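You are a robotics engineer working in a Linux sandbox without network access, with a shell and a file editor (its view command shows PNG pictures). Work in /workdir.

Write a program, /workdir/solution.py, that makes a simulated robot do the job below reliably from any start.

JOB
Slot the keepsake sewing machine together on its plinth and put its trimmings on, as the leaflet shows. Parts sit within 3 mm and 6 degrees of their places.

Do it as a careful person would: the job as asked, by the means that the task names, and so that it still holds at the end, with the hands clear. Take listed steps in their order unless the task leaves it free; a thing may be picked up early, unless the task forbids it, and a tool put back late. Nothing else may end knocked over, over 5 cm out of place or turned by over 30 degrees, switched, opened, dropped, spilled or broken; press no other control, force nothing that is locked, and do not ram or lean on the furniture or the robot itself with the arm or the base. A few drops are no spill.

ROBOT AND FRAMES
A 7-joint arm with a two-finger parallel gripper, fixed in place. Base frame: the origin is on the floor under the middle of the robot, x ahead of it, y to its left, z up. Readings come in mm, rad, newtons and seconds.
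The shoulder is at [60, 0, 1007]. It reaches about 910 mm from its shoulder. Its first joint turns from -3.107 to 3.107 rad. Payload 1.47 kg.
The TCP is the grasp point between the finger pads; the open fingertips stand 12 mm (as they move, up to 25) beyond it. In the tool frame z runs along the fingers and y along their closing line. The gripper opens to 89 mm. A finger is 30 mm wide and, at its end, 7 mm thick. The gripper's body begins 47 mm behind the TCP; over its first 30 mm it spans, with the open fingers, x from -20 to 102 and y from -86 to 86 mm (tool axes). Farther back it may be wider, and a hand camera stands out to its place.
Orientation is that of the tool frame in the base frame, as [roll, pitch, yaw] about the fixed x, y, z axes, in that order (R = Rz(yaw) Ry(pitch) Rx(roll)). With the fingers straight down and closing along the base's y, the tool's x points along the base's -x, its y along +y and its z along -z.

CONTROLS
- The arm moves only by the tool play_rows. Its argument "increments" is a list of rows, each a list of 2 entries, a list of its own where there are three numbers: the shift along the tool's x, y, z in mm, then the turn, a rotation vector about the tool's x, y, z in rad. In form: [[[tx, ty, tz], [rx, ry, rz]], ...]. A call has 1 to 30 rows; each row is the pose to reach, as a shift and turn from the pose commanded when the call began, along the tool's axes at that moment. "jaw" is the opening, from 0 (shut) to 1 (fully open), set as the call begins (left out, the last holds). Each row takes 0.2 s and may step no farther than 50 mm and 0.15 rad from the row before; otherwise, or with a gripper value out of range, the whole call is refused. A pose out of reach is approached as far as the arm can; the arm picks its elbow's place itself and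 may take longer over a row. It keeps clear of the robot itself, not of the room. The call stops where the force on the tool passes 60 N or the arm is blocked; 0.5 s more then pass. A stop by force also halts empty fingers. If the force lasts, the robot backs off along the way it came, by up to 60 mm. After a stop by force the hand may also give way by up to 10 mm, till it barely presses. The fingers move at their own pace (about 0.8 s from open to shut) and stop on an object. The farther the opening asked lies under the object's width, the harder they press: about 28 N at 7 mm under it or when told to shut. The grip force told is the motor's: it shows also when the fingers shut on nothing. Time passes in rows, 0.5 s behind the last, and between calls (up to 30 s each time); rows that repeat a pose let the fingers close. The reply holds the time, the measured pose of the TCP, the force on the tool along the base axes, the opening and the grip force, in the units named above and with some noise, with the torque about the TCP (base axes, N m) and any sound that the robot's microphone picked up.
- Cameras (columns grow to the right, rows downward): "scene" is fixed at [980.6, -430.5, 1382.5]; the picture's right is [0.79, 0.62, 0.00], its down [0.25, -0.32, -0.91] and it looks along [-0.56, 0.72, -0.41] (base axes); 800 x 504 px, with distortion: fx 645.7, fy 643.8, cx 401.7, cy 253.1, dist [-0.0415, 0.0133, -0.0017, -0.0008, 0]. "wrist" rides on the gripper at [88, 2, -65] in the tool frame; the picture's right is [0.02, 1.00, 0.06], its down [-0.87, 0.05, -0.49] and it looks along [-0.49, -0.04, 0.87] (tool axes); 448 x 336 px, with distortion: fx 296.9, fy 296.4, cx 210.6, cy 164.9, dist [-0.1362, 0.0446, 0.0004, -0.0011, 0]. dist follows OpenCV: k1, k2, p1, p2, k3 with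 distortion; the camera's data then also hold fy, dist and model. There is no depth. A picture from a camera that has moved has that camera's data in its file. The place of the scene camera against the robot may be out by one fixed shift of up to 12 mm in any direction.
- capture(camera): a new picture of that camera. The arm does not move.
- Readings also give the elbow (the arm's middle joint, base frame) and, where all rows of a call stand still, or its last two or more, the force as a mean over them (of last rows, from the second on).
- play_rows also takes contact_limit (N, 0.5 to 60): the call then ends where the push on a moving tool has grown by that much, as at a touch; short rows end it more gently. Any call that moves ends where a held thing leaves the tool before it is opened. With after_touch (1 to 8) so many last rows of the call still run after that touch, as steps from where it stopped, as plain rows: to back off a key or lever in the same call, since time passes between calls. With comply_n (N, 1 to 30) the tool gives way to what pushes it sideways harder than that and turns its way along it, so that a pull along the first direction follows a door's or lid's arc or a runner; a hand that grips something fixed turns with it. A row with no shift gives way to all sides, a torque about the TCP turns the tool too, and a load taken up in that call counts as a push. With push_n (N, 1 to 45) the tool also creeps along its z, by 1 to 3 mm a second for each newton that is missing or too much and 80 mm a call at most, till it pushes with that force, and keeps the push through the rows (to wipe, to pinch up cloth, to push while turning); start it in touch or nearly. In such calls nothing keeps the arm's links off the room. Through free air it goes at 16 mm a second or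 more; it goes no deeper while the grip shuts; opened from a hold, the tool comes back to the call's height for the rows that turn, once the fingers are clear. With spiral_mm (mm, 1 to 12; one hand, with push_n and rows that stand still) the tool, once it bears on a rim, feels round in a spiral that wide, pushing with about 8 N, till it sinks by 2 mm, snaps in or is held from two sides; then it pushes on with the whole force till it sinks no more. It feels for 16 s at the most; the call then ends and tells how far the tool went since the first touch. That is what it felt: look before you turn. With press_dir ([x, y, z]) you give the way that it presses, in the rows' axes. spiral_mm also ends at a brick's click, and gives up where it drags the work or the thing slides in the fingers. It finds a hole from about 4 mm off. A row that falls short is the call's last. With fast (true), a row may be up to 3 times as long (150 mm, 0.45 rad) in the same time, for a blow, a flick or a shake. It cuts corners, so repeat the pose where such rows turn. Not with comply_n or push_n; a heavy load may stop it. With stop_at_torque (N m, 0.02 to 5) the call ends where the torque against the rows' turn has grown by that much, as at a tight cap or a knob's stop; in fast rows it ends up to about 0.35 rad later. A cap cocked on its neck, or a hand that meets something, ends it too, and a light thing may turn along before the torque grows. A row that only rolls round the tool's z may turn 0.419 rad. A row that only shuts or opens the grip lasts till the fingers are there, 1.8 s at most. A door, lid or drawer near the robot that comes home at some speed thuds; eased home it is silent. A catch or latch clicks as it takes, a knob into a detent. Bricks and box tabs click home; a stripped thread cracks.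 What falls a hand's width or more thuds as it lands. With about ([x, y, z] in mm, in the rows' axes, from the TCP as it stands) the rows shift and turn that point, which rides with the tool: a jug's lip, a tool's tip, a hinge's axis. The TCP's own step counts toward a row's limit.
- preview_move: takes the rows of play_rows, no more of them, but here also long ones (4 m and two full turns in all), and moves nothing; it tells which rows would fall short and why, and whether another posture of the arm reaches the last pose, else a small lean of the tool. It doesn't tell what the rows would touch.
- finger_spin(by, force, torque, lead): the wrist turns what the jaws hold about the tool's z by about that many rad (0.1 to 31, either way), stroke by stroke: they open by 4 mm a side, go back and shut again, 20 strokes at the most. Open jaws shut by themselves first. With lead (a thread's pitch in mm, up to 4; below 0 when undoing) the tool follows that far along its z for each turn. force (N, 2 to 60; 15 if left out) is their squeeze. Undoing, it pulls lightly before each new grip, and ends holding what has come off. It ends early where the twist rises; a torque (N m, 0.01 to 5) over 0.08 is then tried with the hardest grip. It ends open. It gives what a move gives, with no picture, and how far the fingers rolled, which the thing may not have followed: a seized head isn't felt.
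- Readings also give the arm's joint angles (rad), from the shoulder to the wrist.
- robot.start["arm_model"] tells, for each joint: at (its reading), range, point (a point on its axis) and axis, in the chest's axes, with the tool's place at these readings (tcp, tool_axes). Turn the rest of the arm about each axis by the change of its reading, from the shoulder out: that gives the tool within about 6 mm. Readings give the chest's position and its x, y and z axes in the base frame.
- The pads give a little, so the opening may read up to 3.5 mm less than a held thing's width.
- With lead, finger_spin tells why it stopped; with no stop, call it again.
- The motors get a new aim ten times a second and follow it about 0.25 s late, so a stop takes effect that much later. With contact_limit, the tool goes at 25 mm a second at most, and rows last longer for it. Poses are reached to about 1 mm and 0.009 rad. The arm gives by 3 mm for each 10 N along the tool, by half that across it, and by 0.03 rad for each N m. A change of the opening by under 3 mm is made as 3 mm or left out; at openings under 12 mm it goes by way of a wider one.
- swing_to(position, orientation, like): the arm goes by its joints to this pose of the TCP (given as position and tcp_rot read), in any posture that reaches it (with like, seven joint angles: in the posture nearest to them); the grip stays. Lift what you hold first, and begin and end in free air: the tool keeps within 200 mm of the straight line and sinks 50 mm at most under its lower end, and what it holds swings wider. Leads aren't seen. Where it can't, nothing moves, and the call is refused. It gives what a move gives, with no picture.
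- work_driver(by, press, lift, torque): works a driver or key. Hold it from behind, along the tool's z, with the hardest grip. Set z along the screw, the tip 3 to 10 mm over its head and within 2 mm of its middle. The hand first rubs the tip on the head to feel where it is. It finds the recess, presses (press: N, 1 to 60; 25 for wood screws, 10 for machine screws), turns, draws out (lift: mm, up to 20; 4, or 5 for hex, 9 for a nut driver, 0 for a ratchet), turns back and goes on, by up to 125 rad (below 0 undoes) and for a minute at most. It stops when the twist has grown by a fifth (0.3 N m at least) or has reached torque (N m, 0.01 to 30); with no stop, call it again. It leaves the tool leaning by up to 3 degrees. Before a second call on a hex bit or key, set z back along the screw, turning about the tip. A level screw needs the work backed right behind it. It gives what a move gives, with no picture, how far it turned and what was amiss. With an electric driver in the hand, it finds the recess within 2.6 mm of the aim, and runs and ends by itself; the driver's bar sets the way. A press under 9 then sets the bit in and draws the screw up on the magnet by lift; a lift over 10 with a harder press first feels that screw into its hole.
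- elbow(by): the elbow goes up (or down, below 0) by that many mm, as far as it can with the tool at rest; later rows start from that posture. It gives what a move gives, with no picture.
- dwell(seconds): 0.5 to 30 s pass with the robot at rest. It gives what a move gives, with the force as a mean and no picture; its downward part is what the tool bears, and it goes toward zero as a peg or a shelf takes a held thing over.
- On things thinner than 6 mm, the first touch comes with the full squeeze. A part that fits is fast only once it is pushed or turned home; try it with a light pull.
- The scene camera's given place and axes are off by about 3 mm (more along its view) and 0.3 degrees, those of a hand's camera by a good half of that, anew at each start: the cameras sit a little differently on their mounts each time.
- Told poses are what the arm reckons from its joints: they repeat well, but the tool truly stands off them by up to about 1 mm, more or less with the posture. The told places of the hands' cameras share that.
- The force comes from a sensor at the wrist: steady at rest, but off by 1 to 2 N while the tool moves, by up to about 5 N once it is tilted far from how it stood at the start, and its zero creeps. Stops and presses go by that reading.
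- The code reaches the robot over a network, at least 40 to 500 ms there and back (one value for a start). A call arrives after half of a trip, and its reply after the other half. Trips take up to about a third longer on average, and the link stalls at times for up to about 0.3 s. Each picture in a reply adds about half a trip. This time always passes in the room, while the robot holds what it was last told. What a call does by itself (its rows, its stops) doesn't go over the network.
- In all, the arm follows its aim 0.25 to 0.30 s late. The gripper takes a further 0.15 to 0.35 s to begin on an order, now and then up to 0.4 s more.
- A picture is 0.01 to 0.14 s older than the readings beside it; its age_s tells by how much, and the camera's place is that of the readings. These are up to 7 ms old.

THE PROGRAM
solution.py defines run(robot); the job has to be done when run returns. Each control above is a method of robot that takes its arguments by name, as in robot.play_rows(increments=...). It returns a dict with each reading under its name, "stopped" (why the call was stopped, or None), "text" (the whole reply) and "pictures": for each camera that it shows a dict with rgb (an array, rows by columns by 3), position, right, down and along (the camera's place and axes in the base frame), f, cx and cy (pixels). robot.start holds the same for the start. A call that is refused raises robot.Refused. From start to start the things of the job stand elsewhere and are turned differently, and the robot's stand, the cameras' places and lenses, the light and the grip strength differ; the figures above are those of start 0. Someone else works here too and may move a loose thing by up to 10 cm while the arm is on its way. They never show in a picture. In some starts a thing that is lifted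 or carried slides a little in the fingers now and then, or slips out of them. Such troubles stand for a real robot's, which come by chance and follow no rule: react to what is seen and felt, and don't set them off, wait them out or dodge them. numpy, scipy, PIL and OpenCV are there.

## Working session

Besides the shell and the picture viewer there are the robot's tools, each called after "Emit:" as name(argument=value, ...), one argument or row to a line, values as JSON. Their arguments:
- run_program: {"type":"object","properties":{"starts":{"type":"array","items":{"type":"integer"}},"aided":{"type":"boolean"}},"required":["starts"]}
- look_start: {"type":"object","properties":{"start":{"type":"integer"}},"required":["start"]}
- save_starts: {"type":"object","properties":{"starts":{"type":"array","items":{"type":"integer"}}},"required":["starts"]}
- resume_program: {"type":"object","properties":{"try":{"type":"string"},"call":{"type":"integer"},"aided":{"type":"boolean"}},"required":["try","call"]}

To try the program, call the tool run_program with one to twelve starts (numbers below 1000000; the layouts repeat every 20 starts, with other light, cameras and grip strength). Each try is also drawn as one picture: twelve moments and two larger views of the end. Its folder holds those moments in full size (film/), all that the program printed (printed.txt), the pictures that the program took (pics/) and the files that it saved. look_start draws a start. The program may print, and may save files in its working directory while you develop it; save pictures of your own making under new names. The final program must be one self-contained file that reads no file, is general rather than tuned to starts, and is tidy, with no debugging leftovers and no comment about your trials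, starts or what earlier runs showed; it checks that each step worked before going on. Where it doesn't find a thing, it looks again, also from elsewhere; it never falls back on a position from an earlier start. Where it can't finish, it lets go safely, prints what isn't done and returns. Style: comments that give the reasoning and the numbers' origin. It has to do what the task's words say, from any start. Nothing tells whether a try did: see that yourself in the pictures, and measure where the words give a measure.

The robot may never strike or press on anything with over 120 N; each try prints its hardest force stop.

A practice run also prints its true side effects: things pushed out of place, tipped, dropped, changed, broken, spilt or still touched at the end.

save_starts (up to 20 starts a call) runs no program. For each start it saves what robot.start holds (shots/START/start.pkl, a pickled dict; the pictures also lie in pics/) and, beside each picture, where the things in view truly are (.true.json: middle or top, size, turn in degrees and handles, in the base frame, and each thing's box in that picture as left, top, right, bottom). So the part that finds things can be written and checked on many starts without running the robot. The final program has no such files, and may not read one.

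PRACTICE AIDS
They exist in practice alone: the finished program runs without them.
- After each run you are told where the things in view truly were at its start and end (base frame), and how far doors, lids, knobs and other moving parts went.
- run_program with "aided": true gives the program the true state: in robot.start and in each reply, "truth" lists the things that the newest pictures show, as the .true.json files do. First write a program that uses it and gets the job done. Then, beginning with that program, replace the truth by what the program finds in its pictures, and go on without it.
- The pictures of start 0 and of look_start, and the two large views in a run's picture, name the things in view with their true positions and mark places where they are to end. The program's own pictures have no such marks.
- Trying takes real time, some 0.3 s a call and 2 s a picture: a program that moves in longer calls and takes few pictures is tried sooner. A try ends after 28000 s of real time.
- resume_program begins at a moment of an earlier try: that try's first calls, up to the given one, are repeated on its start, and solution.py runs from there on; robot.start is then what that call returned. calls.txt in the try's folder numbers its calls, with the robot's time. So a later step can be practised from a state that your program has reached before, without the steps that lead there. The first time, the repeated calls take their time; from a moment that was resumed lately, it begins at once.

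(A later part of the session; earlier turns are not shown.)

View /workdir/runs/036_start210/film.png

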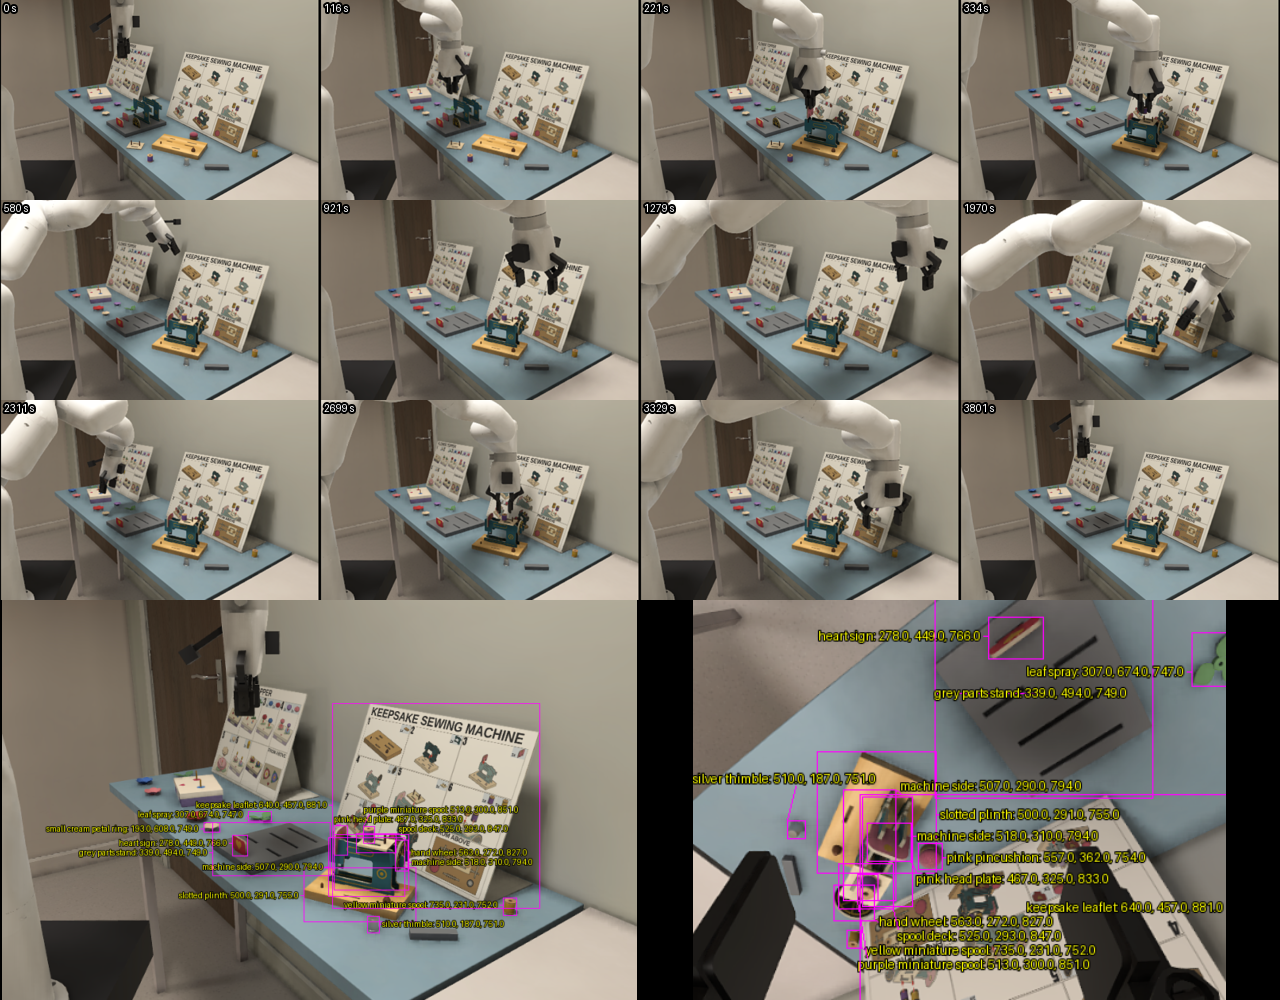

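View /workdir/runs/036_start211/film.png

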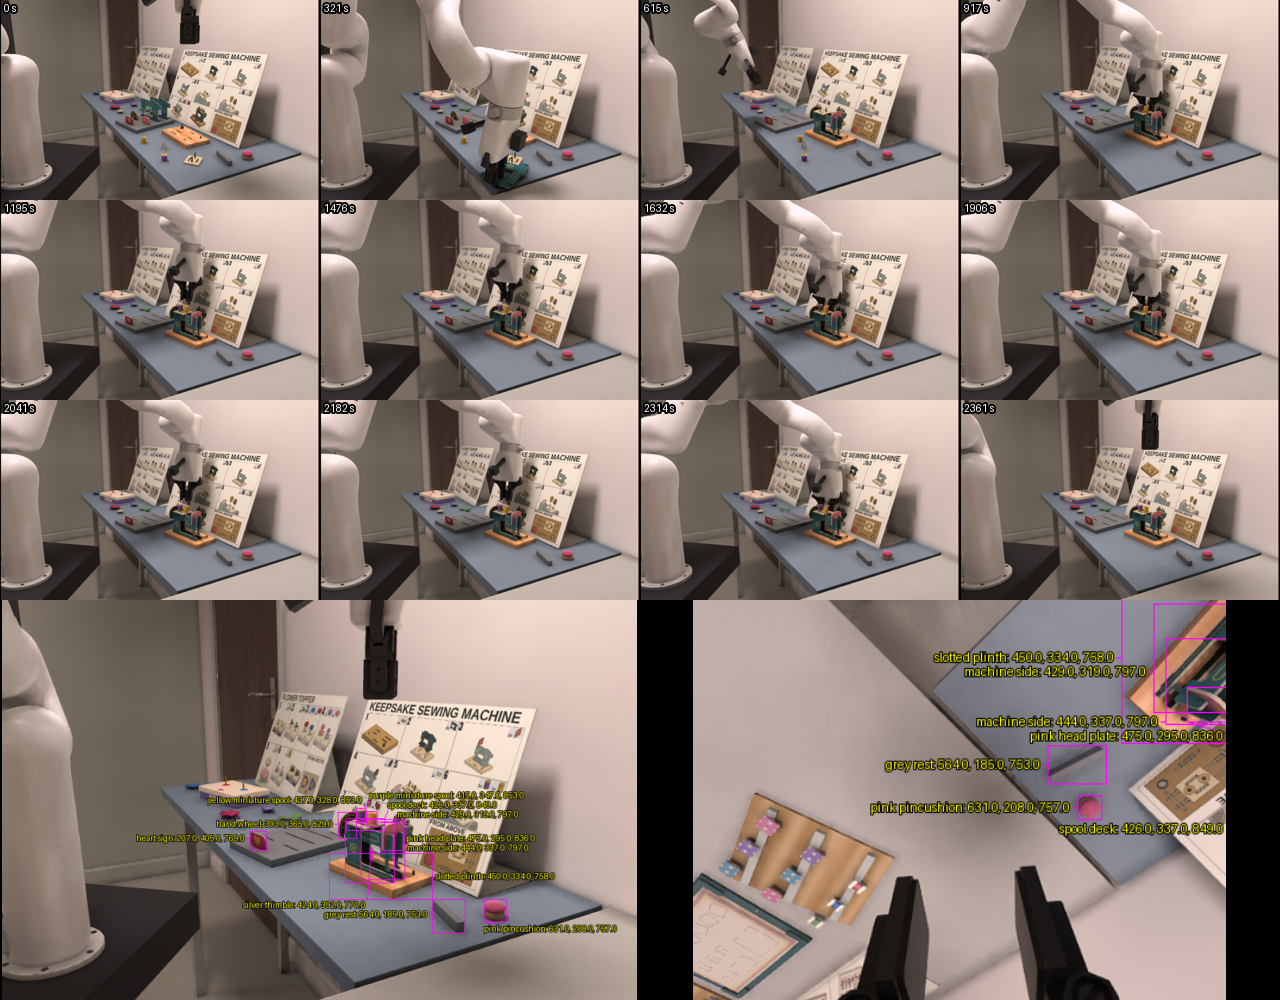

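View /workdir/runs/036_start214/film.png

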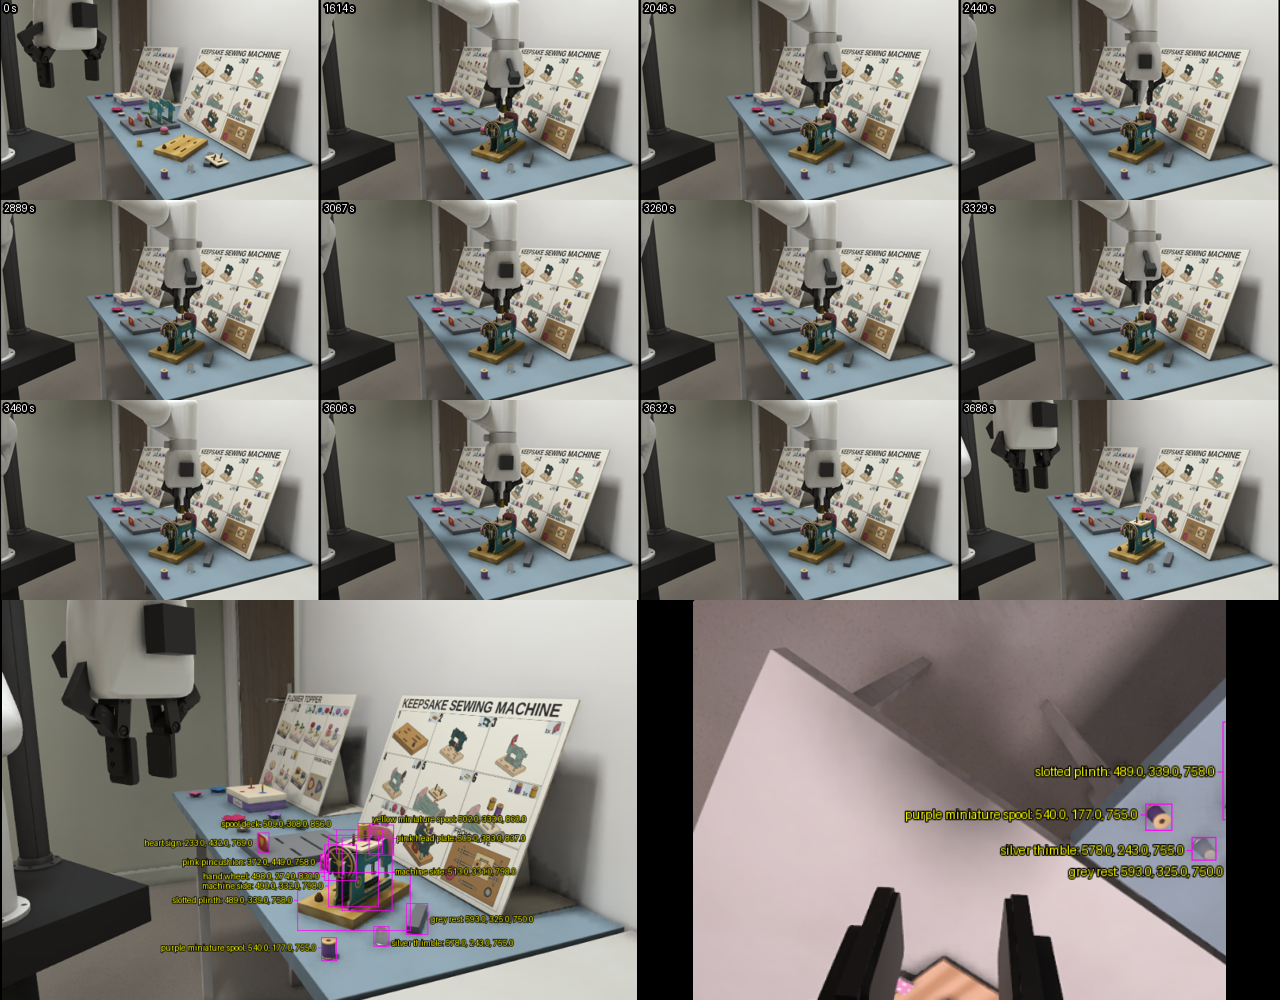

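```bash
cd /workdir && cat src/40_bench.py
```

```text
# ---------------------------------------------- the table and what stands on it

TABLE_HEIGHT = 740.0      # an ordinary table; only the first search begins there
HEADROOM = 14.0           # kept over everything on the way
LITTER = 20.0             # height of small things that may stand unnoticed on the table
LEFTMOST = 1.75           # bearing beyond which the arm meets the robot's own post
# Pictures of these places and of the plinth cover this kit's end of the table.
TABLE_PLACES = [(-280, 20), (-250, -160), (200, -170), (260, 40)]
DECK_OVER = np.pi - 0.66  # upside down, the deck rests on one edge and its pins: atan(18 / 23) short of half a turn


def lying(part):
    """The tilts in which a part comes to rest on a flat top."""
    if part.round:
        return [pose(turn=(0, angle, 0)) for angle in (0, np.pi / 2, np.pi)]
    angle = np.pi / 2 if part.kind.slots else DECK_OVER
    return [pose(turn=(way * angle, 0, 0)) for way in (0, 1, -1)]


def leaning(part):
    """Tilts in steps of about 0.35 rad, for a part that leans on something."""
    twins = len(part.kind.twins)
    return [pose(turn=(0, tilt, 0)) @ upright(yaw=spin) for tilt in np.linspace(0, np.pi, 11)
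            for spin in np.linspace(0, 2 * np.pi / twins, 1 + int(18 * np.sin(tilt) / twins), endpoint=False)]


def right_way_round(part, views, others):
    """Choose among the poses that share most of a match's outline: end for end or, if it is the wheel, spun anyhow."""
    solid, place = part.placed()[0]
    hub, step = (part.point(HUB), 0.15) if part.solids is WHEEL else (apply(place, solid.skin(3)).mean(axis=0), np.pi)
    fits = [best_fit([part.at(about(hub, angle * part.pose[:3, 1]) @ part.pose)], views, others, FREE)
            for angle in np.arange(0, 2 * np.pi, step)]
    if part.solids is DECK:       # a pose that hides its pins loses no support, so they are asked alone
        pins = [evidence([Body("pins", DECK[1:], deck.pose, deck.scale)], views, [deck, *others]) for deck, _ in fits]
        return fits[np.argmax([np.sum(weights - CHANCE) for weights in pins])]
    return max(fits, key=lambda fit: fit[1])


class Bench:
    """Knows where things are, keeps that up to date, and moves the hand about over them."""

    def __init__(self, robot):
        self.robot, self.arm = robot, Arm(robot)
        self.cameras = {name: Camera(picture, name == "wrist") for name, picture in robot.start["pictures"].items()}
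        self.level = TABLE_HEIGHT
        self.plinth = Body("plinth", PLINTH, scale=0.96, colour="wood")
        self.stand, self.rest = Body("parts stand", STAND, colour="teal"), Body("rest", REST, scale=0.93, colour="grey")
        self.leaflets, self.bare = [], None   # this kit's leaflet and its neighbour; the map of the bare table
        self.parts = [Part(*step) for step in STEPS]
        self.machine = [self.plinth]          # and the parts that sit in their places

    def things(self, *but):
        return [thing for thing in [self.plinth, self.stand, self.rest, *self.leaflets, *self.parts]
                if thing.pose is not None and thing not in but]

    def obstacles(self, *but):
        """A plate that has not been found may stand in any of its slots."""
        missing = [part for part in self.parts if part.pose is None]
        return self.things(*but) + [part.at(place) for part in missing for place in self.free_slots(part)]

    def view(self, name, picture):
        return View(self.cameras[name], picture, self.arm.hand(round(self.arm.gap)).at(self.arm.pose))

    def look(self, name="wrist"):
        if name == "wrist":
            self.arm.settle()
        return self.view(name, self.robot.capture(camera=name)["pictures"][name])

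    # ......................................................... getting about

    def terrain(self, *but):
        """A function that tells how far points must rise to keep their headroom, also sideways."""
        heights = np.full((800, 800), self.level + LITTER, np.float32)

        def cells(points):
            return tuple((points[:, :2] / CELL + 400.5).astype(int).clip(0, 799).T)

        for thing in self.obstacles(*but):
            skin = thing.skin()
            np.maximum.at(heights, cells(skin), skin[:, 2])
        heights = cv2.dilate(heights, cv2.getStructuringElement(cv2.MORPH_ELLIPSE, (9, 9))) + HEADROOM
        return lambda points: (heights[cells(points)] - points[:, 2]).max()

    def wall_room(self, points):
        """How far the points keep in front of the leaflet's back, some 8 mm behind which the wall begins."""
        return min((leaflet.scale * leaflet.high[1] - apply(inv(leaflet.pose), points)[:, 1].max()
                    for leaflet in self.leaflets[:1]), default=np.inf)

    def allowed(self, hand, points):
        """The nearest pose that is within reach and keeps the points (tool frame) off the wall."""
        lack = HEADROOM - self.wall_room(apply(hand, points))
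        return self.arm.within_reach(pose(-lack * self.leaflets[0].pose[:3, 1]) @ hand if lack > 0 else hand, 40)

    def way(self, target, turn, points, rise, low):
        """Poses that lead over the terrain to the target, with that turn about the vertical."""
        start = self.arm.pose
        course = [start] + [self.allowed(place, points) for place in self.arm.course(start, target, 10, turn, 0.06)]
        needed = np.array([place[2, 3] + rise(apply(place, points)) for place in course])
        lowest = min(start[2, 3], target[2, 3]) if low else [place[2, 3] for place in course]
        needed = np.maximum(ndimage.maximum_filter1d(needed, 3), lowest)
        needed[[0, -1]] = np.maximum(needed[[0, -1]], (start[2, 3], target[2, 3]))
        needed = np.minimum(np.maximum.accumulate(needed), np.maximum.accumulate(needed[::-1])[::-1])
        return [raised(place, height - place[2, 3]) for place, height in zip(course, needed)]

    def aloft(self, hand):
        """The hand turned as it is, with its middle higher than the leaflet and half way from the robot to the wall."""
        middle = apply(hand, (0, 0, -130))
        facing = upright(*self.arm.shoulder[:2], self.level, min(self.arm.bearing(middle), LEFTMOST))
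        return pose(apply(facing, (380, 0, 420)) - middle) @ hand

    def travel(self, target, load=None):
        """Take the hand, and the part in it, to the target or as low over it as is free all round.

        A part is never carried higher than need be.  The hand turns the long way round where the joints call for it.
        """
        arm, rise = self.arm, self.terrain(load)
        points = arm.skin(round(arm.gap))
        if load:
            points = np.vstack([points, apply(inv(arm.pose), load.skin())])

        def cross(end, most_overrun=np.inf):
            turn = wrap(yaw_of(end) - yaw_of(arm.pose))
            way = self.way(end, turn, points, rise, bool(load))
            if arm.overrun(way):
                way = min([way] + [self.way(end, turn + extra, points, rise, bool(load))
                                   for extra in (-2 * np.pi, 2 * np.pi)], key=arm.overrun)
            there = False
            with suppress(OutOfReach):
                if arm.overrun(way) < most_overrun:
                    arm.go(way, 20 if load else 35)
                    there = True
            arm.lift_elbow(not load and rise(apply(arm.pose, points)) < -70)
            return there

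        if (cross(target, 0.4) or cross(target, 0.1)) and (load or not arm.flipped):
            return
        # Only another posture helps.  The change may swing the hand by 200 mm, so it is made high up.
        cross(self.aloft(arm.pose))
        if rise(apply(arm.pose, points)) < -70:
            arm.swing(self.aloft(target), self.allowed(target, points))
        if not cross(target):
            raise OutOfReach("the arm fell short")

    def viewpoint(self, point, heading, distance, lean=0.0):
        """The hand's pose that sets its camera on the point, from `heading` off the arm's bearing."""
        hand = hand_pose((0, 0, 0), self.arm.bearing(point) + heading, lean)
        # The point lies a little high in the picture, clear of the fingers.
        hand[:3, 3] = point - apply(hand @ self.arm.mount, (0, -0.1 * distance, distance))
        return hand

    def hidden(self, thing, hand, *but):
        """The share of a thing that others hide from the camera, with the hand at that pose."""
        skin, eye = thing.skin(max(6, round(thing.radius / 8))), (hand @ self.arm.mount)[:3, 3]
        screens = [self.arm.hand(round(self.arm.gap)).at(hand), *self.things(thing, *but)]
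        return np.any([screen.hides(skin, eye, -0.3) for screen in screens], axis=0).mean()

    def look_from(self, place):
        with suppress(OutOfReach):       # a picture from nearby will do
            self.travel(place)
        return self.look()

    def look_round(self, thing, count, distance=200):
        """Pictures of a thing from the free sides on which least of it is hidden."""
        arm, rise, options = self.arm, self.terrain(), []
        points = arm.skin(round(arm.gap))
        for heading, lean in itertools.product(np.linspace(-2.5, 2.5, 11), (0.45, 0.1, -0.25, -0.6)):
            hand = self.viewpoint(thing.middle, heading, distance, lean)
            aim = unit((hand @ arm.mount)[:3, 3] - thing.middle)
            hand = self.allowed(pose(aim * max(0, rise(apply(hand, points)))) @ hand, points)
            hand = raised(hand, max(0, rise(apply(hand, points))))
            if (angles := arm.joints_for(hand)) is not None:
                eye = (hand @ arm.mount)[:3, 3]
                side = unit(eye - thing.middle)
                # A thing leaves the picture 0.4 rad off the aim; flat views show the table poorly.
                cost = (3 * self.hidden(thing, hand) + norm(eye - thing.middle) / 150
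                        + 10 * max(0, norm(side - aim) - 0.2) + 2 * max(0, 0.75 - side[2]))
                if thing is self.stand:       # its plates show their faces to the front
                    cost += 5 * max(0, 0.55 + side @ thing.pose[:3, 1])
                options.append((cost + arm.strain(hand), hand, side, angles[6]))
        views = []
        for _ in range(count):
            now = arm.state["joint angles"][6]
            _, hand, side, _ = min(options, key=lambda option: option[0] + 0.12 * abs(option[3] - now))
            views.append(self.look_from(hand))
            options = [(cost + 4 * max(0, 0.7 - norm(other - side)), place, other, roll)
                       for cost, place, other, roll in options]
        return views

    def look_at_stand(self):
        return [] if self.stand.pose is None else self.look_round(self.stand, 1, 300)

    def overviews(self, places, count=1):
        """So many pictures from high up of each place, given as (x, y) from the middle of the leaflet's foot."""
        patches = [Body("patch", STAND, self.leaflets[0].frame(x, y, BOARD / 2), 0.6) for x, y in places]
        return [view for patch in patches for view in self.look_round(patch, count, 360)]

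    # ......................................................... the first look

    def survey(self):
        """Find everything, and measure the kit's scale, the table's height and the cameras' errors."""
        plinth, wrist, scene = self.plinth, self.cameras["wrist"], self.cameras["scene"]
        views = self.find_plinth()
        # Seen from all sides, the plinth shows up the camera's error.  At 260 mm the fingers clear the stand's plates.
        close = [self.viewpoint(plinth.middle, heading, 260, lean)
                 for heading, lean in ((2.2, 0), (0.8, -0.4), (-0.8, -0.4), (-2.2, 0))]
        views += [self.look_from(raised(hand, max(0, self.level + 150 - hand[2, 3]))) for hand in close]
        views += self.overviews(TABLE_PLACES[1:])
        for reach in (10, 4):
            refine([plinth], views, [], UNSURE, 0.03, {wrist: (2, 2, 3, 0.004, 0.004, 0.004)}, reach)
        plinth.pose = upright(*plinth.pose[:3, 3], yaw_of(plinth.pose))
        self.level = plinth.lowest
        self.find_leaflets(views)
        self.map_table(views)
        for thing in [self.stand, *self.parts]:
            thing.scale = plinth.scale
        self.find_stand(views)
        views += self.look_at_stand()
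        self.find_standing([*self.parts, self.rest], views)
        # The sides are alike.  The nearer one goes first, since the hand may have to lean over its slot for the other.
        sides = [part for part in self.things() if part.solids is SIDE]
        places = sorted((side.pose for side in sides), key=lambda place: self.arm.radius(place[:3, 3]))
        for side, place in zip(sides, places):
            side.pose = place

        overview = self.look("scene")
        steps = np.arange(-20, 21, 2)       # this camera's errors add up to 20 mm at the plinth
        shifts = np.array(list(itertools.product(steps, steps, [0]))) @ overview.pose[:3, :3].T
        scene.fix = pose((plinth.middle - best_shift(plinth, [overview], shifts, 4)[1].middle) @ overview.pose[:3, :3])
        refine(self.things(*self.leaflets, self.rest), [overview], [], FIXED, 0,
               {scene: (5, 5, 10, 0.006, 0.006, 0.006)})

    def find_plinth(self):
        """Sweep the camera over each place where the first pictures show wood, till plinth and leaflet are seen."""
        arm, plinth, top = self.arm, self.plinth, [TABLE_HEIGHT + BOARD]
        first = [self.view(*picture) for picture in self.robot.start["pictures"].items()]
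        for spot, heading in itertools.product(blobs(plinth, first, [], arm.shoulder, 800, top, 3), (2.0, -2.0)):
            bearings = np.minimum(arm.bearing(spot) + np.array([0.65, 0.25, -0.15, -0.55]), LEFTMOST)
            # The sweep runs along an arc at the middle of the arm's reach.
            arc_points = [apply(upright(*arm.shoulder[:2], TABLE_HEIGHT, bearing), (530, 0, 0)) for bearing in bearings]
            views = [self.look_from(self.viewpoint(point, heading, 400)) for point in arc_points]
            found, share = search(plinth, views, [], blobs(plinth, views, [], spot, 400, top, 2), ONE_WAY, UNSURE)
            if share > 1.5 * FOUND:
                plinth.pose, self.level = found.pose, found.lowest
                self.find_leaflets(views)
                if self.leaflets:
                    return views
        raise Setback("the plinth and its leaflet are nowhere to be seen")

    def find_leaflets(self, views):
        """The leaflet marks out the table and the wall, and serves as a white card."""
        if leaflet := find_leaflet(views, self.level, self.plinth.middle, self.arm.bearing(self.plinth.middle)):
            # Another kit's leaflet stands roughly in line on its left, from where the table between them ends.
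            gap = leaflet.point([[(x, 60, 0) for x in np.arange(-250, -420, -CELL)]])
            bare = ndimage.median_filter(overhead(views, "table", gap)[0].max(axis=0)[0], 3) > 0.5
            end = -250 - CELL * np.cumprod(bare).sum()
            self.leaflets = [leaflet, Body("leaflet", LEAFLET, leaflet.frame(end - 215, -15, 0), 1.1)]
            paper = paper_tint(leaflet, views)
            for camera in self.cameras.values():
                camera.paper = paper

    def find_stand(self, views):
        """The teal sides give the grey stand away, and tell its back."""
        stand, others = self.stand, self.things()
        most = FOUND
        for teal in blobs(stand, views, others, self.plinth.middle, 500, [self.level + 60], 2):
            found, share = search(stand, views, others, around(teal), ONE_WAY, FLAT, self.level)
            if share > most:
                stand.pose, most = self.rested(found) @ TWO_WAYS[int(apply(inv(found.pose), teal)[1] < 0)], share

    def map_table(self, views):
        points = grid((*self.plinth.middle[:2], self.level), 480)
        self.bare = points, overhead(views, "table", points)[0].max(axis=0) > 0.7

    def table(self):
        """Where the map has table, bare or with things on it."""
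        points, bare = self.bare
        # This closes bites up to the deck's size.
        table = ndimage.distance_transform_edt(ndimage.distance_transform_edt(~bare) < 12) >= 12
        for board in {self.plinth, self.stand} & {*self.things()}:
            table |= board.surrounds(points.reshape(-1, 3), 10).reshape(table.shape)
        return ndimage.binary_fill_holes(table)

    def table_share(self, spots, width=75):
        """How much of a square round each spot is table."""
        points, bare = self.bare
        column, row = np.rint((spots - points[0, 0])[:, :2] / CELL).astype(int).clip(0, len(bare) - 1).T
        return ndimage.uniform_filter(self.table().astype(float), round(width / CELL))[row, column]

    def strangers(self, thing):
        """Places where something unknown, no wider than the thing, covers the table; nearest to the plinth first."""
        points, bare = self.bare
        covered = self.table() & ~bare
        for other in self.things(thing):
            covered[covered] = other.distance(points[covered]) > 8
        depth = CELL * ndimage.distance_transform_edt(covered)
        patches, count = ndimage.label(covered)
        middles = ndimage.maximum_position(depth, patches, range(1, count + 1))
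        return sorted((points[cell] + 10 * UP for cell in middles if 1.5 * CELL < depth[cell] < thing.radius),
                      key=lambda spot: norm(spot - self.plinth.middle))

    def credit(self, found, share, views, others):
        """What a match's support is worth, given where it lies."""
        if not share:
            return 0
        skin, height = found.skin(), found.lowest - self.level
        gap = min([height] + [other.distance(skin).min() for other in others if other not in self.leaflets])
        if height < -4 or gap > 4:       # it is sunk or it floats, unless something unnoticed bears it
            share *= 0.7 * (0 < height < LITTER)
        # Beyond the table, corners of other things mimic small parts.
        if found.round and self.table_share(skin, CELL).mean() < 0.7:
            share *= 0.5
        shown = max(view.sees(found.skin(6), others).mean() for view in views)
        return share * min(1, 3 * shown)       # a few edges can fit by chance

    def free_slots(self, part):
        places = [self.stand.frame(*slot) @ way for slot in part.kind.slots
                  for way in TWO_WAYS if self.stand.pose is not None]
        return [place for place in places
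                if all(norm(other.pose[:3, 3] - place[:3, 3]) > 20 for other in self.things(part))]

    def standing_matches(self, thing, views):
        """Matches for a plate in the stand's slots, or for a small thing on the table, the likeliest first."""
        others = self.things()
        if thing is not self.rest and thing.kind.slots:
            yield best_fit([thing.at(place) for place in self.free_slots(thing)], views, others, FLAT)
            return
        spots = blobs(thing, views, others, self.plinth.middle, 450, [self.level + 15], 60)
        # A part may stand at the table's edge; for the rest, that grey edge itself would pass.
        spots = spots[self.table_share(spots) > (0.6 if thing is self.rest else 0.1)][:16]
        for spot in [*spots, *self.strangers(thing)]:       # from straight above, a spool shows none of its thread
            if thing is self.rest:            # it lies on either side, and has a size of its own
                yield search(thing, views, others, [spot], [np.eye(4), ON_EDGE], FLAT, self.level, growth=0.08)
            elif thing.solids is DECK:        # it may lean on the rest
                yield search(thing, views, others, [spot], ONE_WAY, FREE)
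            else:
                yield search(thing, views, others, [spot], ONE_WAY, FLAT, self.level)

    def find_standing(self, things, views):
        # The rest's end would pass for the thimble.
        for thing in sorted(things, key=lambda thing: thing.colour == "silver"):
            best, most = None, FOUND
            for found, share in self.standing_matches(thing, views):
                if (credit := self.credit(found, share, views, self.things())) > most:
                    best, most = found, credit
                if most > SURE:
                    break
            if best:
                thing.pose, thing.scale = self.rested(best), best.scale

    # ......................................................... keeping track

    def rested(self, thing):
        """The thing's pose, laid true where it all but lies flat on the table or a board."""
        axes = (unspun(thing.pose) if thing.round else thing.pose)[:3, :3].T
        turn = np.cross(max([*axes, *-axes], key=lambda axis: axis[2]), UP)
        if norm(turn) * thing.radius > 4.5:       # more than the pictures can mistake a rim's height by
            return thing.pose
        flat = thing.at(about(thing.middle, turn) @ thing.pose)
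        gap = min((level - flat.lowest for level in (self.level, self.plinth.pose[2, 3])), key=abs)
        return raised(flat.pose, gap) if abs(gap) < 2.5 else thing.pose

    def track(self, thing, views):
        """Correct a thing's pose from new pictures; False if it is not there."""
        tries = [([0], FLAT if tilt_of(thing.pose) < 0.03 else FREE)]
        if thing in self.parts and thing.kind.slots:       # a plate can be knocked aslant in its slot
            tries.append(([-0.06, 0.06, -0.12, 0.12], (2, 2, 1, 0.03, 0.06, 0.02)))
        for angles, leeway in tries:
            guesses = [thing.at(thing.pose @ pose(turn=(angle, 0, 0))) for angle in angles]
            found, share = best_fit(guesses, views, self.things(thing), leeway)
            if share > FOUND:
                thing.pose = found.pose if leeway is FLAT else self.rested(found)
                return True
        return False

    def is_the_wheel(self, plate, views):
        """Edge on and from afar, the wheel can pass for the head plate; close by, the right outline clearly wins."""
        wheel = next(part for part in self.parts if part.solids is WHEEL)
        others = self.things(plate, wheel)
        guess = wheel.at(raised(plate.pose, plate.lowest - wheel.at(plate.pose).lowest))
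        found, share = best_fit([guess], views, others, FLAT)
        mistaken = wheel not in self.machine and share > support([plate], views, others) + 0.05
        if mistaken:
            wheel.pose = found.pose
        return mistaken

    def track_machine(self, views):
        """The plinth is loose and gives way a little at each part; False if it is not there."""
        twins, others = [body.at(body.pose) for body in self.machine], self.things(*self.machine)
        refine(twins, views, others, (5, 5, 0.3, 0, 0, 0.1), reach=10)
        there = board_is_there(twins, views, others)
        if there:
            self.move_machine(twins[0].pose)
        return there

    def move_machine(self, place):
        motion = place @ inv(self.plinth.pose)
        for body in self.machine:
            body.pose = motion @ body.pose

    def find_machine(self, views):
        """Look for the plinth and what is on it, as one thing, round where it was."""
        plinth, others = self.plinth, self.things(*self.machine)
        solids = PLINTH + [solid.moved(upright(*part.seat)) for part in self.machine[1:] for solid in part.solids]
        whole = Body("machine", solids, plinth.pose, plinth.scale)
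        found, share = search(whole, views, others, around(whole.middle), ONE_WAY, FLAT, self.level)
        if share < FOUND:
            raise Setback("the plinth is nowhere to be seen")
        self.move_machine(found.pose)

    def track_stand(self, views):
        """Follow the stand, and the plates in it, also if it has been shoved."""
        stand, before = self.stand, self.stand.pose
        loose = self.things(stand, self.rest, *self.machine, *self.leaflets)
        plates = [part for part in loose if part.kind.slots and tilt_of(part.pose) < 0.15
                  and stand.distance(part.skin()).min() < -3]
        if not (self.track(stand, views) and board_is_there([stand], views, self.things(stand))):
            others = self.things(stand, *plates)
            found, share = search(stand, views, others, around(stand.middle), ONE_WAY, FLAT, self.level)
            if share > FOUND:
                stand.pose = self.rested(found) @ TWO_WAYS[int(found.pose[:3, 0] @ before[:3, 0] < 0)]
        for plate in plates:
            plate.pose = stand.pose @ inv(before) @ plate.pose

    def take_stock(self, sides):
        """After a surprise: look over the whole table again, from so many sides.  Returns the pictures."""
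        self.arm.set_gap(WIDEST)
        views = self.overviews(TABLE_PLACES, sides) + self.look_round(self.plinth, 2, 330)
        self.map_table(views)
        if not self.track_machine(views):
            self.find_machine(views)
        if self.stand.pose is None:
            self.find_stand(views)
        else:
            self.track_stand(views)
        views += self.look_at_stand()
        loose = [thing for thing in [*self.parts, self.rest] if thing not in self.machine]
        for thing in loose:
            if thing.pose is not None and not self.track(thing, views):
                thing.pose = None
        self.find_standing([thing for thing in loose if thing.pose is None], views)
        return views

    def clearings(self, part):
        """Bare places on the table; first those that are roomy, near the part and within easy reach."""
        points, bare = self.bare
        bare = bare.copy()
        for thing in self.things(part):
            for height in (8, 40):
                bare[bare] = thing.distance(points[bare] + height * UP) > 2
        room = ndimage.distance_transform_edt(np.pad(bare, 1))[1:-1, 1:-1] * CELL
        merit = (np.minimum(room, part.radius + 45) - 0.03 * norm(points - part.middle, axis=2)
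                 - 0.1 * abs(self.arm.radius(points) - 500))
        for _ in range(6):
            spot = points.reshape(-1, 3)[merit.argmax()]
            merit[norm(points - spot, axis=2) < 40] = -np.inf
            yield spot

    def identify(self, part, views, centre):
        """The best match for a part that lies anyhow round a place: (the part there, its support)."""
        others, top = self.things(part), self.plinth.pose[2, 3]
        places = [self.plinth.frame(*part.seat), *self.free_slots(part)]
        best, most = best_fit([part.at(place) for place in places], views, others, FLAT)
        spots = blobs(part, views, others, centre, 100, self.level + np.arange(5, 130, 8), 12)
        spots = [*spots[self.table_share(spots, 30) > 0.3], centre][:3]
        rests = [(lying(part), self.level), (lying(part), top), (leaning(part), None)]
        for (tilts, level), spot in itertools.product(rests, spots):
            if most < 1.2 * SURE:
                found, share = search(part, views, others, [spot], tilts, FREE, level)
                if share > FOUND / 2:
                    found, share = right_way_round(found, views, others)
                if (credit := self.credit(found, share, views, others)) > most:
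                    best, most = found, credit
        return best, most

    def hunt(self, part, near, overviews):
        """Look closely for a part at the places given, then wherever the overviews show its colour.

        Returns the pictures of it.
        """
        spots, best = [np.r_[spot[:2], self.level + BOARD] for spot in near], (FOUND, None, None)
        if overviews:
            heights, rise = self.level + np.arange(5, 130, 12), self.terrain(*self.leaflets)
            coloured = blobs(part, overviews, self.things(part), self.plinth.middle, 480, heights, 40)
            coloured = coloured[self.table_share(coloured) > 0.1]
            coloured = [spot for spot in coloured if rise(spot[None]) > -part.radius][:6]       # not in mid-air
            spots += sorted(coloured, key=lambda spot: norm(spot - spots[-1])) + self.strangers(part)[:3]
        while spots and best[0] < 0.8 * SURE:
            part.pose = pose(spots[0])            # to be kept clear of meanwhile
            views = self.look_round(part, 3, 190 + part.radius)
            found, share = self.identify(part, views, spots[0])
            best = max(best, (share, found, views), key=lambda match: match[0])
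            spots = [spot for spot in spots if norm((spot - spots[0])[:2]) > 50]
        part.pose = best[1] and self.rested(best[1])
        if part.pose is None:
            raise Setback(f"the {part.name} is nowhere to be seen")
        return best[2]
```

```bash
cd /workdir && cat src/25_sight.py src/27_search.py
```

```text
# ---------------------------------------------------------------------- sight

# Tints as (log R/G, log B/G), less that of the leaflet's paper: this takes out shadows and colour cast.
# Colours that are not listed (dark, black, walnut) are told by being darker than their surroundings.
TINTS = {"paper": (0, 0), "grey": (-0.03, 0.05), "silver": (-0.015, 0.01), "cream": (0.05, -0.11), "wood": (0.18, -0.3),
         "beech": (0.16, -0.27), "gold": (0.2, -0.6), "yellow": (0.19, -1.25), "teal": (-0.58, 0.06),
         "red": (0.85, 0), "pink": (0.49, 0.15), "plush": (0.59, 0.24), "purple": (0.28, 0.55)}
PAPER = (0.135, -0.145)       # the paper's usual tint against the blue table, till it is measured
FLAT = (5, 5, 0.3, 0.003, 0.003, 0.1)        # leeway of a pose (shift, turn) for a thing that stands on a known level
UNSURE = (8, 8, 8, 0.003, 0.003, 0.1)       # the same on a level yet to be found
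FREE = (8, 8, 8, 0.25, 0.25, 0.25)
FIXED = (0, 0, 0, 0, 0, 0)
CHANCE = 0.15         # the most support that bare table or another thing gives a match
FOUND = 0.22          # the least support of a true match
SURE = 0.4            # support at which no better match is looked for


def camera_pose(picture):
    axes = np.array([picture["right"], picture["down"], picture["along"]]).T
    return pose(picture["position"], Rotation.from_matrix(axes).as_rotvec())


def tint_of(picture):
    logs = np.log(cv2.GaussianBlur(picture["rgb"].astype(np.float32), (0, 0), 0.7) + 6)
    return logs[..., ::2] - logs[..., 1:2], logs.mean(axis=2)


def compressed(tint):
    """Strong tints vary far more than pale ones; on this scale they vary by 0.2 (grey) to 0.5 (red)."""
    tint = np.asarray(tint, np.float32)
    return unit(tint) * np.arcsinh(norm(tint, axis=-1, keepdims=True) / 0.1)


def sample(image, pixels):
    pixels = pixels.astype(np.float32)
    return cv2.remap(image, pixels[..., 0], pixels[..., 1], cv2.INTER_LINEAR, borderMode=cv2.BORDER_REPLICATE)


class Camera:
    """What is learnt about a camera: the tints of table and paper in it, and the error of its told pose."""

    def __init__(self, picture, on_hand):
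        self.fix, self.on_hand, self.paper = np.eye(4), on_hand, PAPER
        tint, brightness = tint_of(picture)
        tint = tint[brightness > np.log(70)]
        counts, *bins = np.histogram2d(*tint.T, bins=100, range=[(-0.5, 0.5)] * 2)
        counts = ndimage.gaussian_filter(counts, 1)
        peaks = np.argwhere((counts == ndimage.maximum_filter(counts, 5)) & (counts > 0.001 * len(tint)))
        bluest = max(bins[0][peaks] + 0.005, key=lambda peak: peak[1] - peak[0])
        self.table_tint = np.median(tint[norm(tint - bluest, axis=1) < 0.03], axis=0)


class View:
    """One picture, with the hand as it stood then."""

    def __init__(self, camera, picture, hand):
        self.camera, self.told, self.hand = camera, camera_pose(picture), hand
        self.focal, self.centre = np.array([picture["f"], picture["fy"]]), np.array([picture["cx"], picture["cy"]])
        self.lens = picture["dist"]
        tint, self.brightness = tint_of(picture)
        self.tint = tint - camera.table_tint
        self.size = np.array(self.brightness.shape[::-1])
        # Edges are located in channels that are linear in RGB, where blur does not shift them.
        red, green, blue = cv2.split(cv2.GaussianBlur(picture["rgb"].astype(np.float32), (0, 0), 0.6))
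        self.channels = cv2.merge([(red + green + blue) / 3, 1.5 * (red - green), 1.5 * (blue - green)])

    @property
    def pose(self):
        return self.told @ self.camera.fix

    @property
    def eye(self):
        return self.pose[:3, 3]

    def pixel_size(self, point):
        return norm(point - self.eye) / self.focal[0]

    def project(self, points):
        local = apply(inv(self.pose), points)
        x, y = np.moveaxis(np.clip(local[..., :2] / np.maximum(local[..., 2:], 1), -1.4, 1.4), -1, 0)
        k1, k2, p1, p2, k3 = self.lens
        r2 = x * x + y * y
        gain = 1 + r2 * (k1 + r2 * (k2 + r2 * k3))
        return self.centre + self.focal * np.stack([x * gain + 2 * p1 * x * y + p2 * (r2 + 2 * x * x),
                                                    y * gain + 2 * p2 * x * y + p1 * (r2 + 2 * y * y)], axis=-1)

    def frames(self, pixels):
        return np.all((pixels > 3) & (pixels < self.size - 4), axis=-1)

    def sees(self, points, things):
        seen = self.frames(self.project(points))
        for thing, margin in {self.hand: 1.0, **dict.fromkeys(things, -0.3)}.items():
            seen[seen] = ~thing.hides(points[seen], self.eye, margin)
        return seen

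    def likeness(self, colour):
        """How well each pixel fits a colour, from 0 to 1."""
        return self.likeness_against(self.camera.paper, colour)

    @lru_cache(maxsize=96)
    def likeness_against(self, paper, colour):
        if colour not in TINTS and colour != "table":
            return 1 - np.exp(self.brightness - cv2.dilate(self.brightness, np.ones((13, 13))))
        tint = compressed(np.add(TINTS[colour], paper) if colour in TINTS else (0, 0))
        miss = np.sum((compressed(self.tint) - tint) ** 2, axis=2) / max(0.75, 0.6 * norm(tint) - 0.4) ** 2
        return 1 / (1 + miss) ** 2

    def edges(self, bodies, spacing):
        """Points on the bodies' edges, about `spacing` pixels apart, with directions and colours."""
        runs = []
        for body in bodies:
            step = 2 ** (round(2 * np.log2(spacing * self.pixel_size(body.middle))) / 2)
            runs += [(apply(place, points), along @ place[:3, :3].T, np.tile([left, right or ""], (len(points), 1)))
                     for solid, place in body.placed()
                     for points, along, left, right in solid.edges(apply(inv(place), self.eye), step) if left]
        return [np.vstack(column) for column in zip(*runs)]

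    def leftward(self, points, along):
        return unit(self.project(points + 0.1 * along) - self.project(points))[..., ::-1] * (1, -1)

    def agreement(self, left, right, colours):
        """How well the picture shows each edge's two colours at pixels (edges x tries x 2) on its two sides."""
        own, other = np.ones((2, 2, *left.shape[:2]), np.float32)
        for side, (here, there) in enumerate([(left, right), (right, left)]):
            for colour in set(colours[:, side]) - {""}:
                rows = colours[:, side] == colour
                own[side, rows], other[side, rows] = (sample(self.likeness(colour), at[rows]) for at in (here, there))
        return np.clip((own - other).sum(axis=0) + 0.4 * own[0] * own[1], 0, 1)


class Matches:
    """The visible model edges in a view, each with the picture's edges that lie across it."""

    def __init__(self, view, bodies, others, reach):
        points, along, colours = view.edges(bodies, 3)
        seen = view.sees(points, [*bodies, *others])
        self.view, self.points, self.along = view, points[seen], along[seen]
        self.pixels, self.normals = view.project(self.points), view.leftward(self.points, self.along)
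        self.offsets = self.weights = np.zeros((0, 1))
        if not seen.any():
            return
        steps = np.arange(-reach - 1.5, reach + 1.6, 0.5)
        normals = self.normals[:, None]
        lines = self.pixels[:, None] + steps[:, None] * normals
        strips = [sample(view.channels, lines + k * normals[..., ::-1] * (1, -1)) for k in (-1, 0, 1)]
        profile = np.mean(strips, axis=0)
        across = norm(profile[:, 4:] + profile[:, 3:-1] - profile[:, 1:-3] - profile[:, :-4], axis=2) / 3
        aslant = norm(strips[2] - strips[0], axis=2)[:, 3:-3] / 2
        before, peak, after = across[:, :-2], across[:, 1:-1], across[:, 2:]
        summit = 0.25 * (after - before) / np.maximum(2 * peak - before - after, 1e-6)       # of a parabola
        self.offsets = steps[3:-3] + np.clip(summit, -0.25, 0.25)
        faint = 1.5 + 0.012 * profile[:, 3:-3, 0]         # slope of grain and of soft shadows, in grey levels a pixel
        strength = (peak >= before) * (peak > after) * peak ** 2 / (peak ** 2 + 3 * aslant ** 2 + faint ** 2)
        fitting = view.agreement(lines[:, 3:-3] + 1.8 * normals, lines[:, 3:-3] - 1.8 * normals, colours[seen])
        self.weights = strength * np.sqrt(fitting)

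    def misses(self, points, blur):
        """For the points as they now lie: how far off the likeliest edge is, in pixels, and how sure that is."""
        gaps = self.offsets - np.sum((self.view.project(points) - self.pixels) * self.normals, axis=1)[:, None]
        weights = self.weights * np.exp(-0.5 * (gaps / blur) ** 2)
        best = np.arange(len(gaps)), weights.argmax(axis=1)
        return gaps[best], weights[best]


def refine(bodies, views, others, leeway, growth=0.0, cameras=None, reach=5, axes=np.eye(3)):
    """Move the bodies as one till their edges meet the pictures' edges (robust Gauss-Newton).

    `leeway` (along `axes`), `growth` and the leeways in `cameras` are the expected errors of the
    bodies' pose, of their scale and of the cameras' poses.  `reach` is the first search width in pixels.
    """
    cameras = cameras or {}
    spread = np.concatenate([leeway, [growth], *cameras.values()])
    total = np.zeros(len(spread))
    for blur in (reach / 2, reach / 3, 1.2, 0.8):
        matches = [Matches(view, bodies, others, 2 * blur + 1) for view in views]
        in_model = [apply(inv(bodies[0].pose), m.points) / bodies[0].scale for m in matches]
        # The fingers tie the hand's camera to the hand, also along the tool, which turning the hand cannot.
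        fingers = [Matches(view, [view.hand], [], 2 * blur + 1)
                   for view in views if view.camera in cameras and view.camera.on_hand]
        for _ in range(4):
            pivot = bodies[0].middle
            normal, pull = np.eye(len(spread)), -total
            for match, model_points in itertools.zip_longest(matches + fingers, in_model):
                view, points = match.view, match.points if match in fingers else bodies[0].point(model_points)
                misses, weights = match.misses(points, blur)
                nudged = view.project(points + 0.01 * np.eye(3)[:, None]) - view.project(points)
                slope = np.sum(nudged * match.normals, axis=2).T / 0.01
                columns = [slope @ axes, np.cross(points - pivot, slope) @ axes,
                           np.sum(slope * (points - bodies[0].pose[:3, 3]), axis=1, keepdims=True)]
                for camera in cameras:
                    frame = -view.pose[:3, :3] * (camera is view.camera)
                    columns += [slope @ frame, np.cross(points - view.eye, slope) @ frame]
                jacobian = np.hstack(columns) * spread
                jacobian[:, :7] *= match in matches
                weighted = jacobian.T * weights / blur ** 2
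                normal, pull = normal + weighted @ jacobian, pull + weighted @ misses
            step = np.linalg.solve(normal, pull)
            total, step = total + step, step * spread
            motion = pose(axes @ step[:3]) @ about(pivot, axes @ step[3:6])
            for body in bodies:
                body.pose, body.scale = motion @ body.pose, body.scale * (1 + step[6])
            for camera, change in zip(cameras, step[7:].reshape(-1, 6)):
                camera.fix = camera.fix @ pose(change[:3], change[3:])


def evidence(bodies, views, others, way=None):
    """For each visible point of the bodies' edges, or of those that run that way, how well the pictures bear it out."""
    matches = [Matches(view, bodies, others, 2) for view in views]
    weights = np.concatenate([match.misses(match.points, 0.9)[1] for match in matches])
    return weights if way is None else weights[abs(np.vstack([match.along for match in matches]) @ way) > 0.7]


def support(bodies, views, others):
    """The share of the bodies' visible edges that the pictures bear out; 0 if hardly any are visible."""
    weights = evidence(bodies, views, others)
    return weights.sum() / (len(weights) + 10)


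def board_is_there(bodies, views, others):
    """A board shifted along its length keeps its long edges, so those that run either way are also asked alone."""
    ways = [evidence(bodies, views, others, way) for way in bodies[0].pose[:3, :2].T]
    return support(bodies, views, others) > FOUND and all((weights - CHANCE).sum() > -1.5 for weights in ways)
# ------------------------------------------------------------- finding things

CELL = 3.0            # grid of the overhead maps


def grid(centre, reach):
    steps = np.arange(-reach, reach, CELL)
    return np.stack(np.meshgrid(steps, steps, 0.0), axis=-1)[:, :, 0] + centre


def overhead(views, colour, points):
    """For each view: the colour's likeness at the points, and which of them are in the picture."""
    pixels = [view.project(points) for view in views]
    framed = np.array([view.frames(at) for view, at in zip(views, pixels)])
    return framed * [sample(view.likeness(colour), at) for view, at in zip(views, pixels)], framed


def blobs(body, views, others, centre, reach, heights, count):
    """The places that look most like a patch of the body's colour and size from all the views."""
    points = np.array([grid((*centre[:2], height), reach) for height in heights])
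    width = 0.3 * body.radius / CELL
    response = []
    for layer in points:
        likeness, framed = overhead(views, body.colour, layer)
        mean = likeness.sum(axis=0) / (framed.sum(axis=0) + 0.5)
        response.append(cv2.GaussianBlur(mean, (0, 0), width) - cv2.GaussianBlur(mean, (0, 0), 2.5 * width))
    response = np.array(response)
    peaks = (response == ndimage.maximum_filter(response, (5, 9, 9))) & (response > 0.1 * response.max())
    spots = points[peaks][np.argsort(-response[peaks])]
    return spots[np.any([view.sees(spots, others) for view in views], axis=0)][:count]


def attitudes(body, tilts, step):
    """Each of the tilts at headings that move the body's rim by `step` mm from one to the next."""
    headings = np.linspace(0, 2 * np.pi, int(2 * np.pi * body.radius / step), endpoint=False)
    return [upright(yaw=yaw) @ tilt for tilt in tilts
            for yaw in headings[:1 if body.round and abs(tilt[2, 2]) > 0.999 else None]]


def best_shift(body, views, shifts, step):
    """The body at that one of the shifts where its outline agrees best with the colours, and how well."""
    total, count = np.zeros(len(shifts)), 0
    for view in views:
        middle, size = view.project(body.middle), view.pixel_size(body.middle)
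        if view.frames(middle):
            points, along, colours = view.edges([body], 1.5 * step / size)
            at = view.project(points)[:, None] + view.project(body.middle + shifts) - middle
            aside = view.leftward(points, along)[:, None] * max(1.5, 0.6 * step / size)
            total, count = total + view.agreement(at + aside, at - aside, colours).sum(axis=0), count + len(points)
    return total.max() / (count + 20), body.at(pose(shifts[total.argmax()]) @ body.pose)


def possible(body, others):
    """Things do not stand in one place or inside one another; a plate in the stand is a quarter within its box."""
    return all(norm(other.middle - body.middle) > 8 for other in others) and body.overlap(others) < 0.4


def best_fit(guesses, views, others, leeway, **options):
    """Refine each guess; returns the one that is borne out best, and its support."""
    for guess in guesses:
        refine([guess], views, others, leeway, **options)
    fits = [(guess, support([guess], views, others) * possible(guess, others)) for guess in guesses]
    return max(fits, key=lambda fit: fit[1], default=(None, 0))


def around(spot):
    """Spots from which a board is found up to 11 cm away; over such a distance its look changes too much for one."""
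    return spot + 65 * np.array(list(itertools.product((-1, 0, 1), (-1, 0, 1), [0])))


def search(body, views, others, spots, tilts, leeway, level=None, growth=0.0):
    """Try the body in all attitudes within half its radius of the spots, resting on the level if one is given.

    A coarse pass picks the promising poses, a fine pass tries their neighbours, and the best are refined.
    """
    def best_of(guesses, step, count, keep):
        across = np.arange(-count, count + 1)
        upward = across[abs(across) < 2] if level is None else [0]
        shifts = step * np.array(list(itertools.product(across, across, upward)))
        if level is not None:
            guesses = [guess.at(raised(guess.pose, level - guess.lowest)) for guess in guesses]
        rated = sorted((best_shift(guess, views, shifts, step) for guess in guesses), key=lambda guess: -guess[0])
        return list(itertools.islice((guess for _, guess in rated if possible(guess, others)), keep))

    fine = np.clip(0.08 * body.radius, 2, 5)
    turned = [body.at(attitude) for attitude in attitudes(body, tilts, 3 * fine)]
    rough = best_of([twin.at(pose(spot - twin.middle) @ twin.pose) for twin in turned for spot in spots],
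                    2 * fine, round(0.55 * body.radius / (2 * fine)), 30 + len(tilts) // 2)
    axes = [(0, 0, 0), UP, -UP] + [*np.eye(3)[:2], *-np.eye(3)[:2]] * (level is None)
    nudges = 1.2 * fine / body.radius * np.array(axes)
    near = [guess.at(about(guess.middle, nudge) @ guess.pose) for guess in rough for nudge in nudges]
    return best_fit(best_of(near, fine, 2, 10 + len(tilts) // 8), views, others, leeway, growth=growth)


def find_leaflet(views, level, near, bearing):
    """The leaflet, as the longest straight border of the table behind the plinth."""
    points = grid((*near[:2], level), 480)
    table = overhead(views, "table", points)[0].max(axis=0).astype(np.float32)
    middle = len(table) // 2
    lines = []
    for yaw in bearing - np.pi / 2 + np.arange(-0.7, 0.7, 0.01):
        turned = cv2.warpAffine(table, cv2.getRotationMatrix2D((middle, middle), np.degrees(yaw), 1), table.shape) > 0.5
        behind = ndimage.maximum_filter1d(turned, 21, axis=0, origin=-10)
        border = (turned[:-2] & ~behind[2:])[middle:middle + 100, middle - 80:middle + 80]
        lines.append((border.sum(axis=1).max(), yaw, middle + 1 + border.sum(axis=1).argmax(), turned))
    length, yaw, row, turned = max(lines, key=lambda line: line[0])
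    if length * CELL < 120:
        return None
    # It ends where the table shows again just behind its foot.
    stretches = ndimage.label(~turned[row + 3])[0]
    longest = np.bincount(stretches, turned[row - 2])[1:].argmax() + 1
    left, right = (np.flatnonzero(stretches == longest)[[0, -1]] - middle) * CELL
    place = upright(*near[:2], level, yaw) @ upright((left + right) / 2, (row - middle) * CELL)
    # Its shadows blur those ends, so the sheet's own edges have the last word.
    guesses = [Body("leaflet", LEAFLET, place @ upright(shift), scale) for shift in np.arange(-36, 37, 12)
               for scale in (0.94, 1, 1.06)]
    return best_fit(guesses, views, [], FLAT, growth=0.04, reach=10)[0]


def paper_tint(leaflet, views):
    """The tint of the brighter half of what is pale on the leaflet's face."""
    face = leaflet.point(apply(SHEET.place, SHEET.skin(8)))
    pale = [[*PAPER, 0]]
    for view in views:
        seen = sample(np.dstack([view.tint, view.brightness]), view.project(face)[None])[0, view.sees(face, [])]
        pale += seen[norm(seen[:, :2], axis=1) < 0.3].tolist()
    pale.sort(key=lambda pixel: pixel[2])
    return tuple(np.median(pale[len(pale) // 2:], axis=0)[:2])
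```

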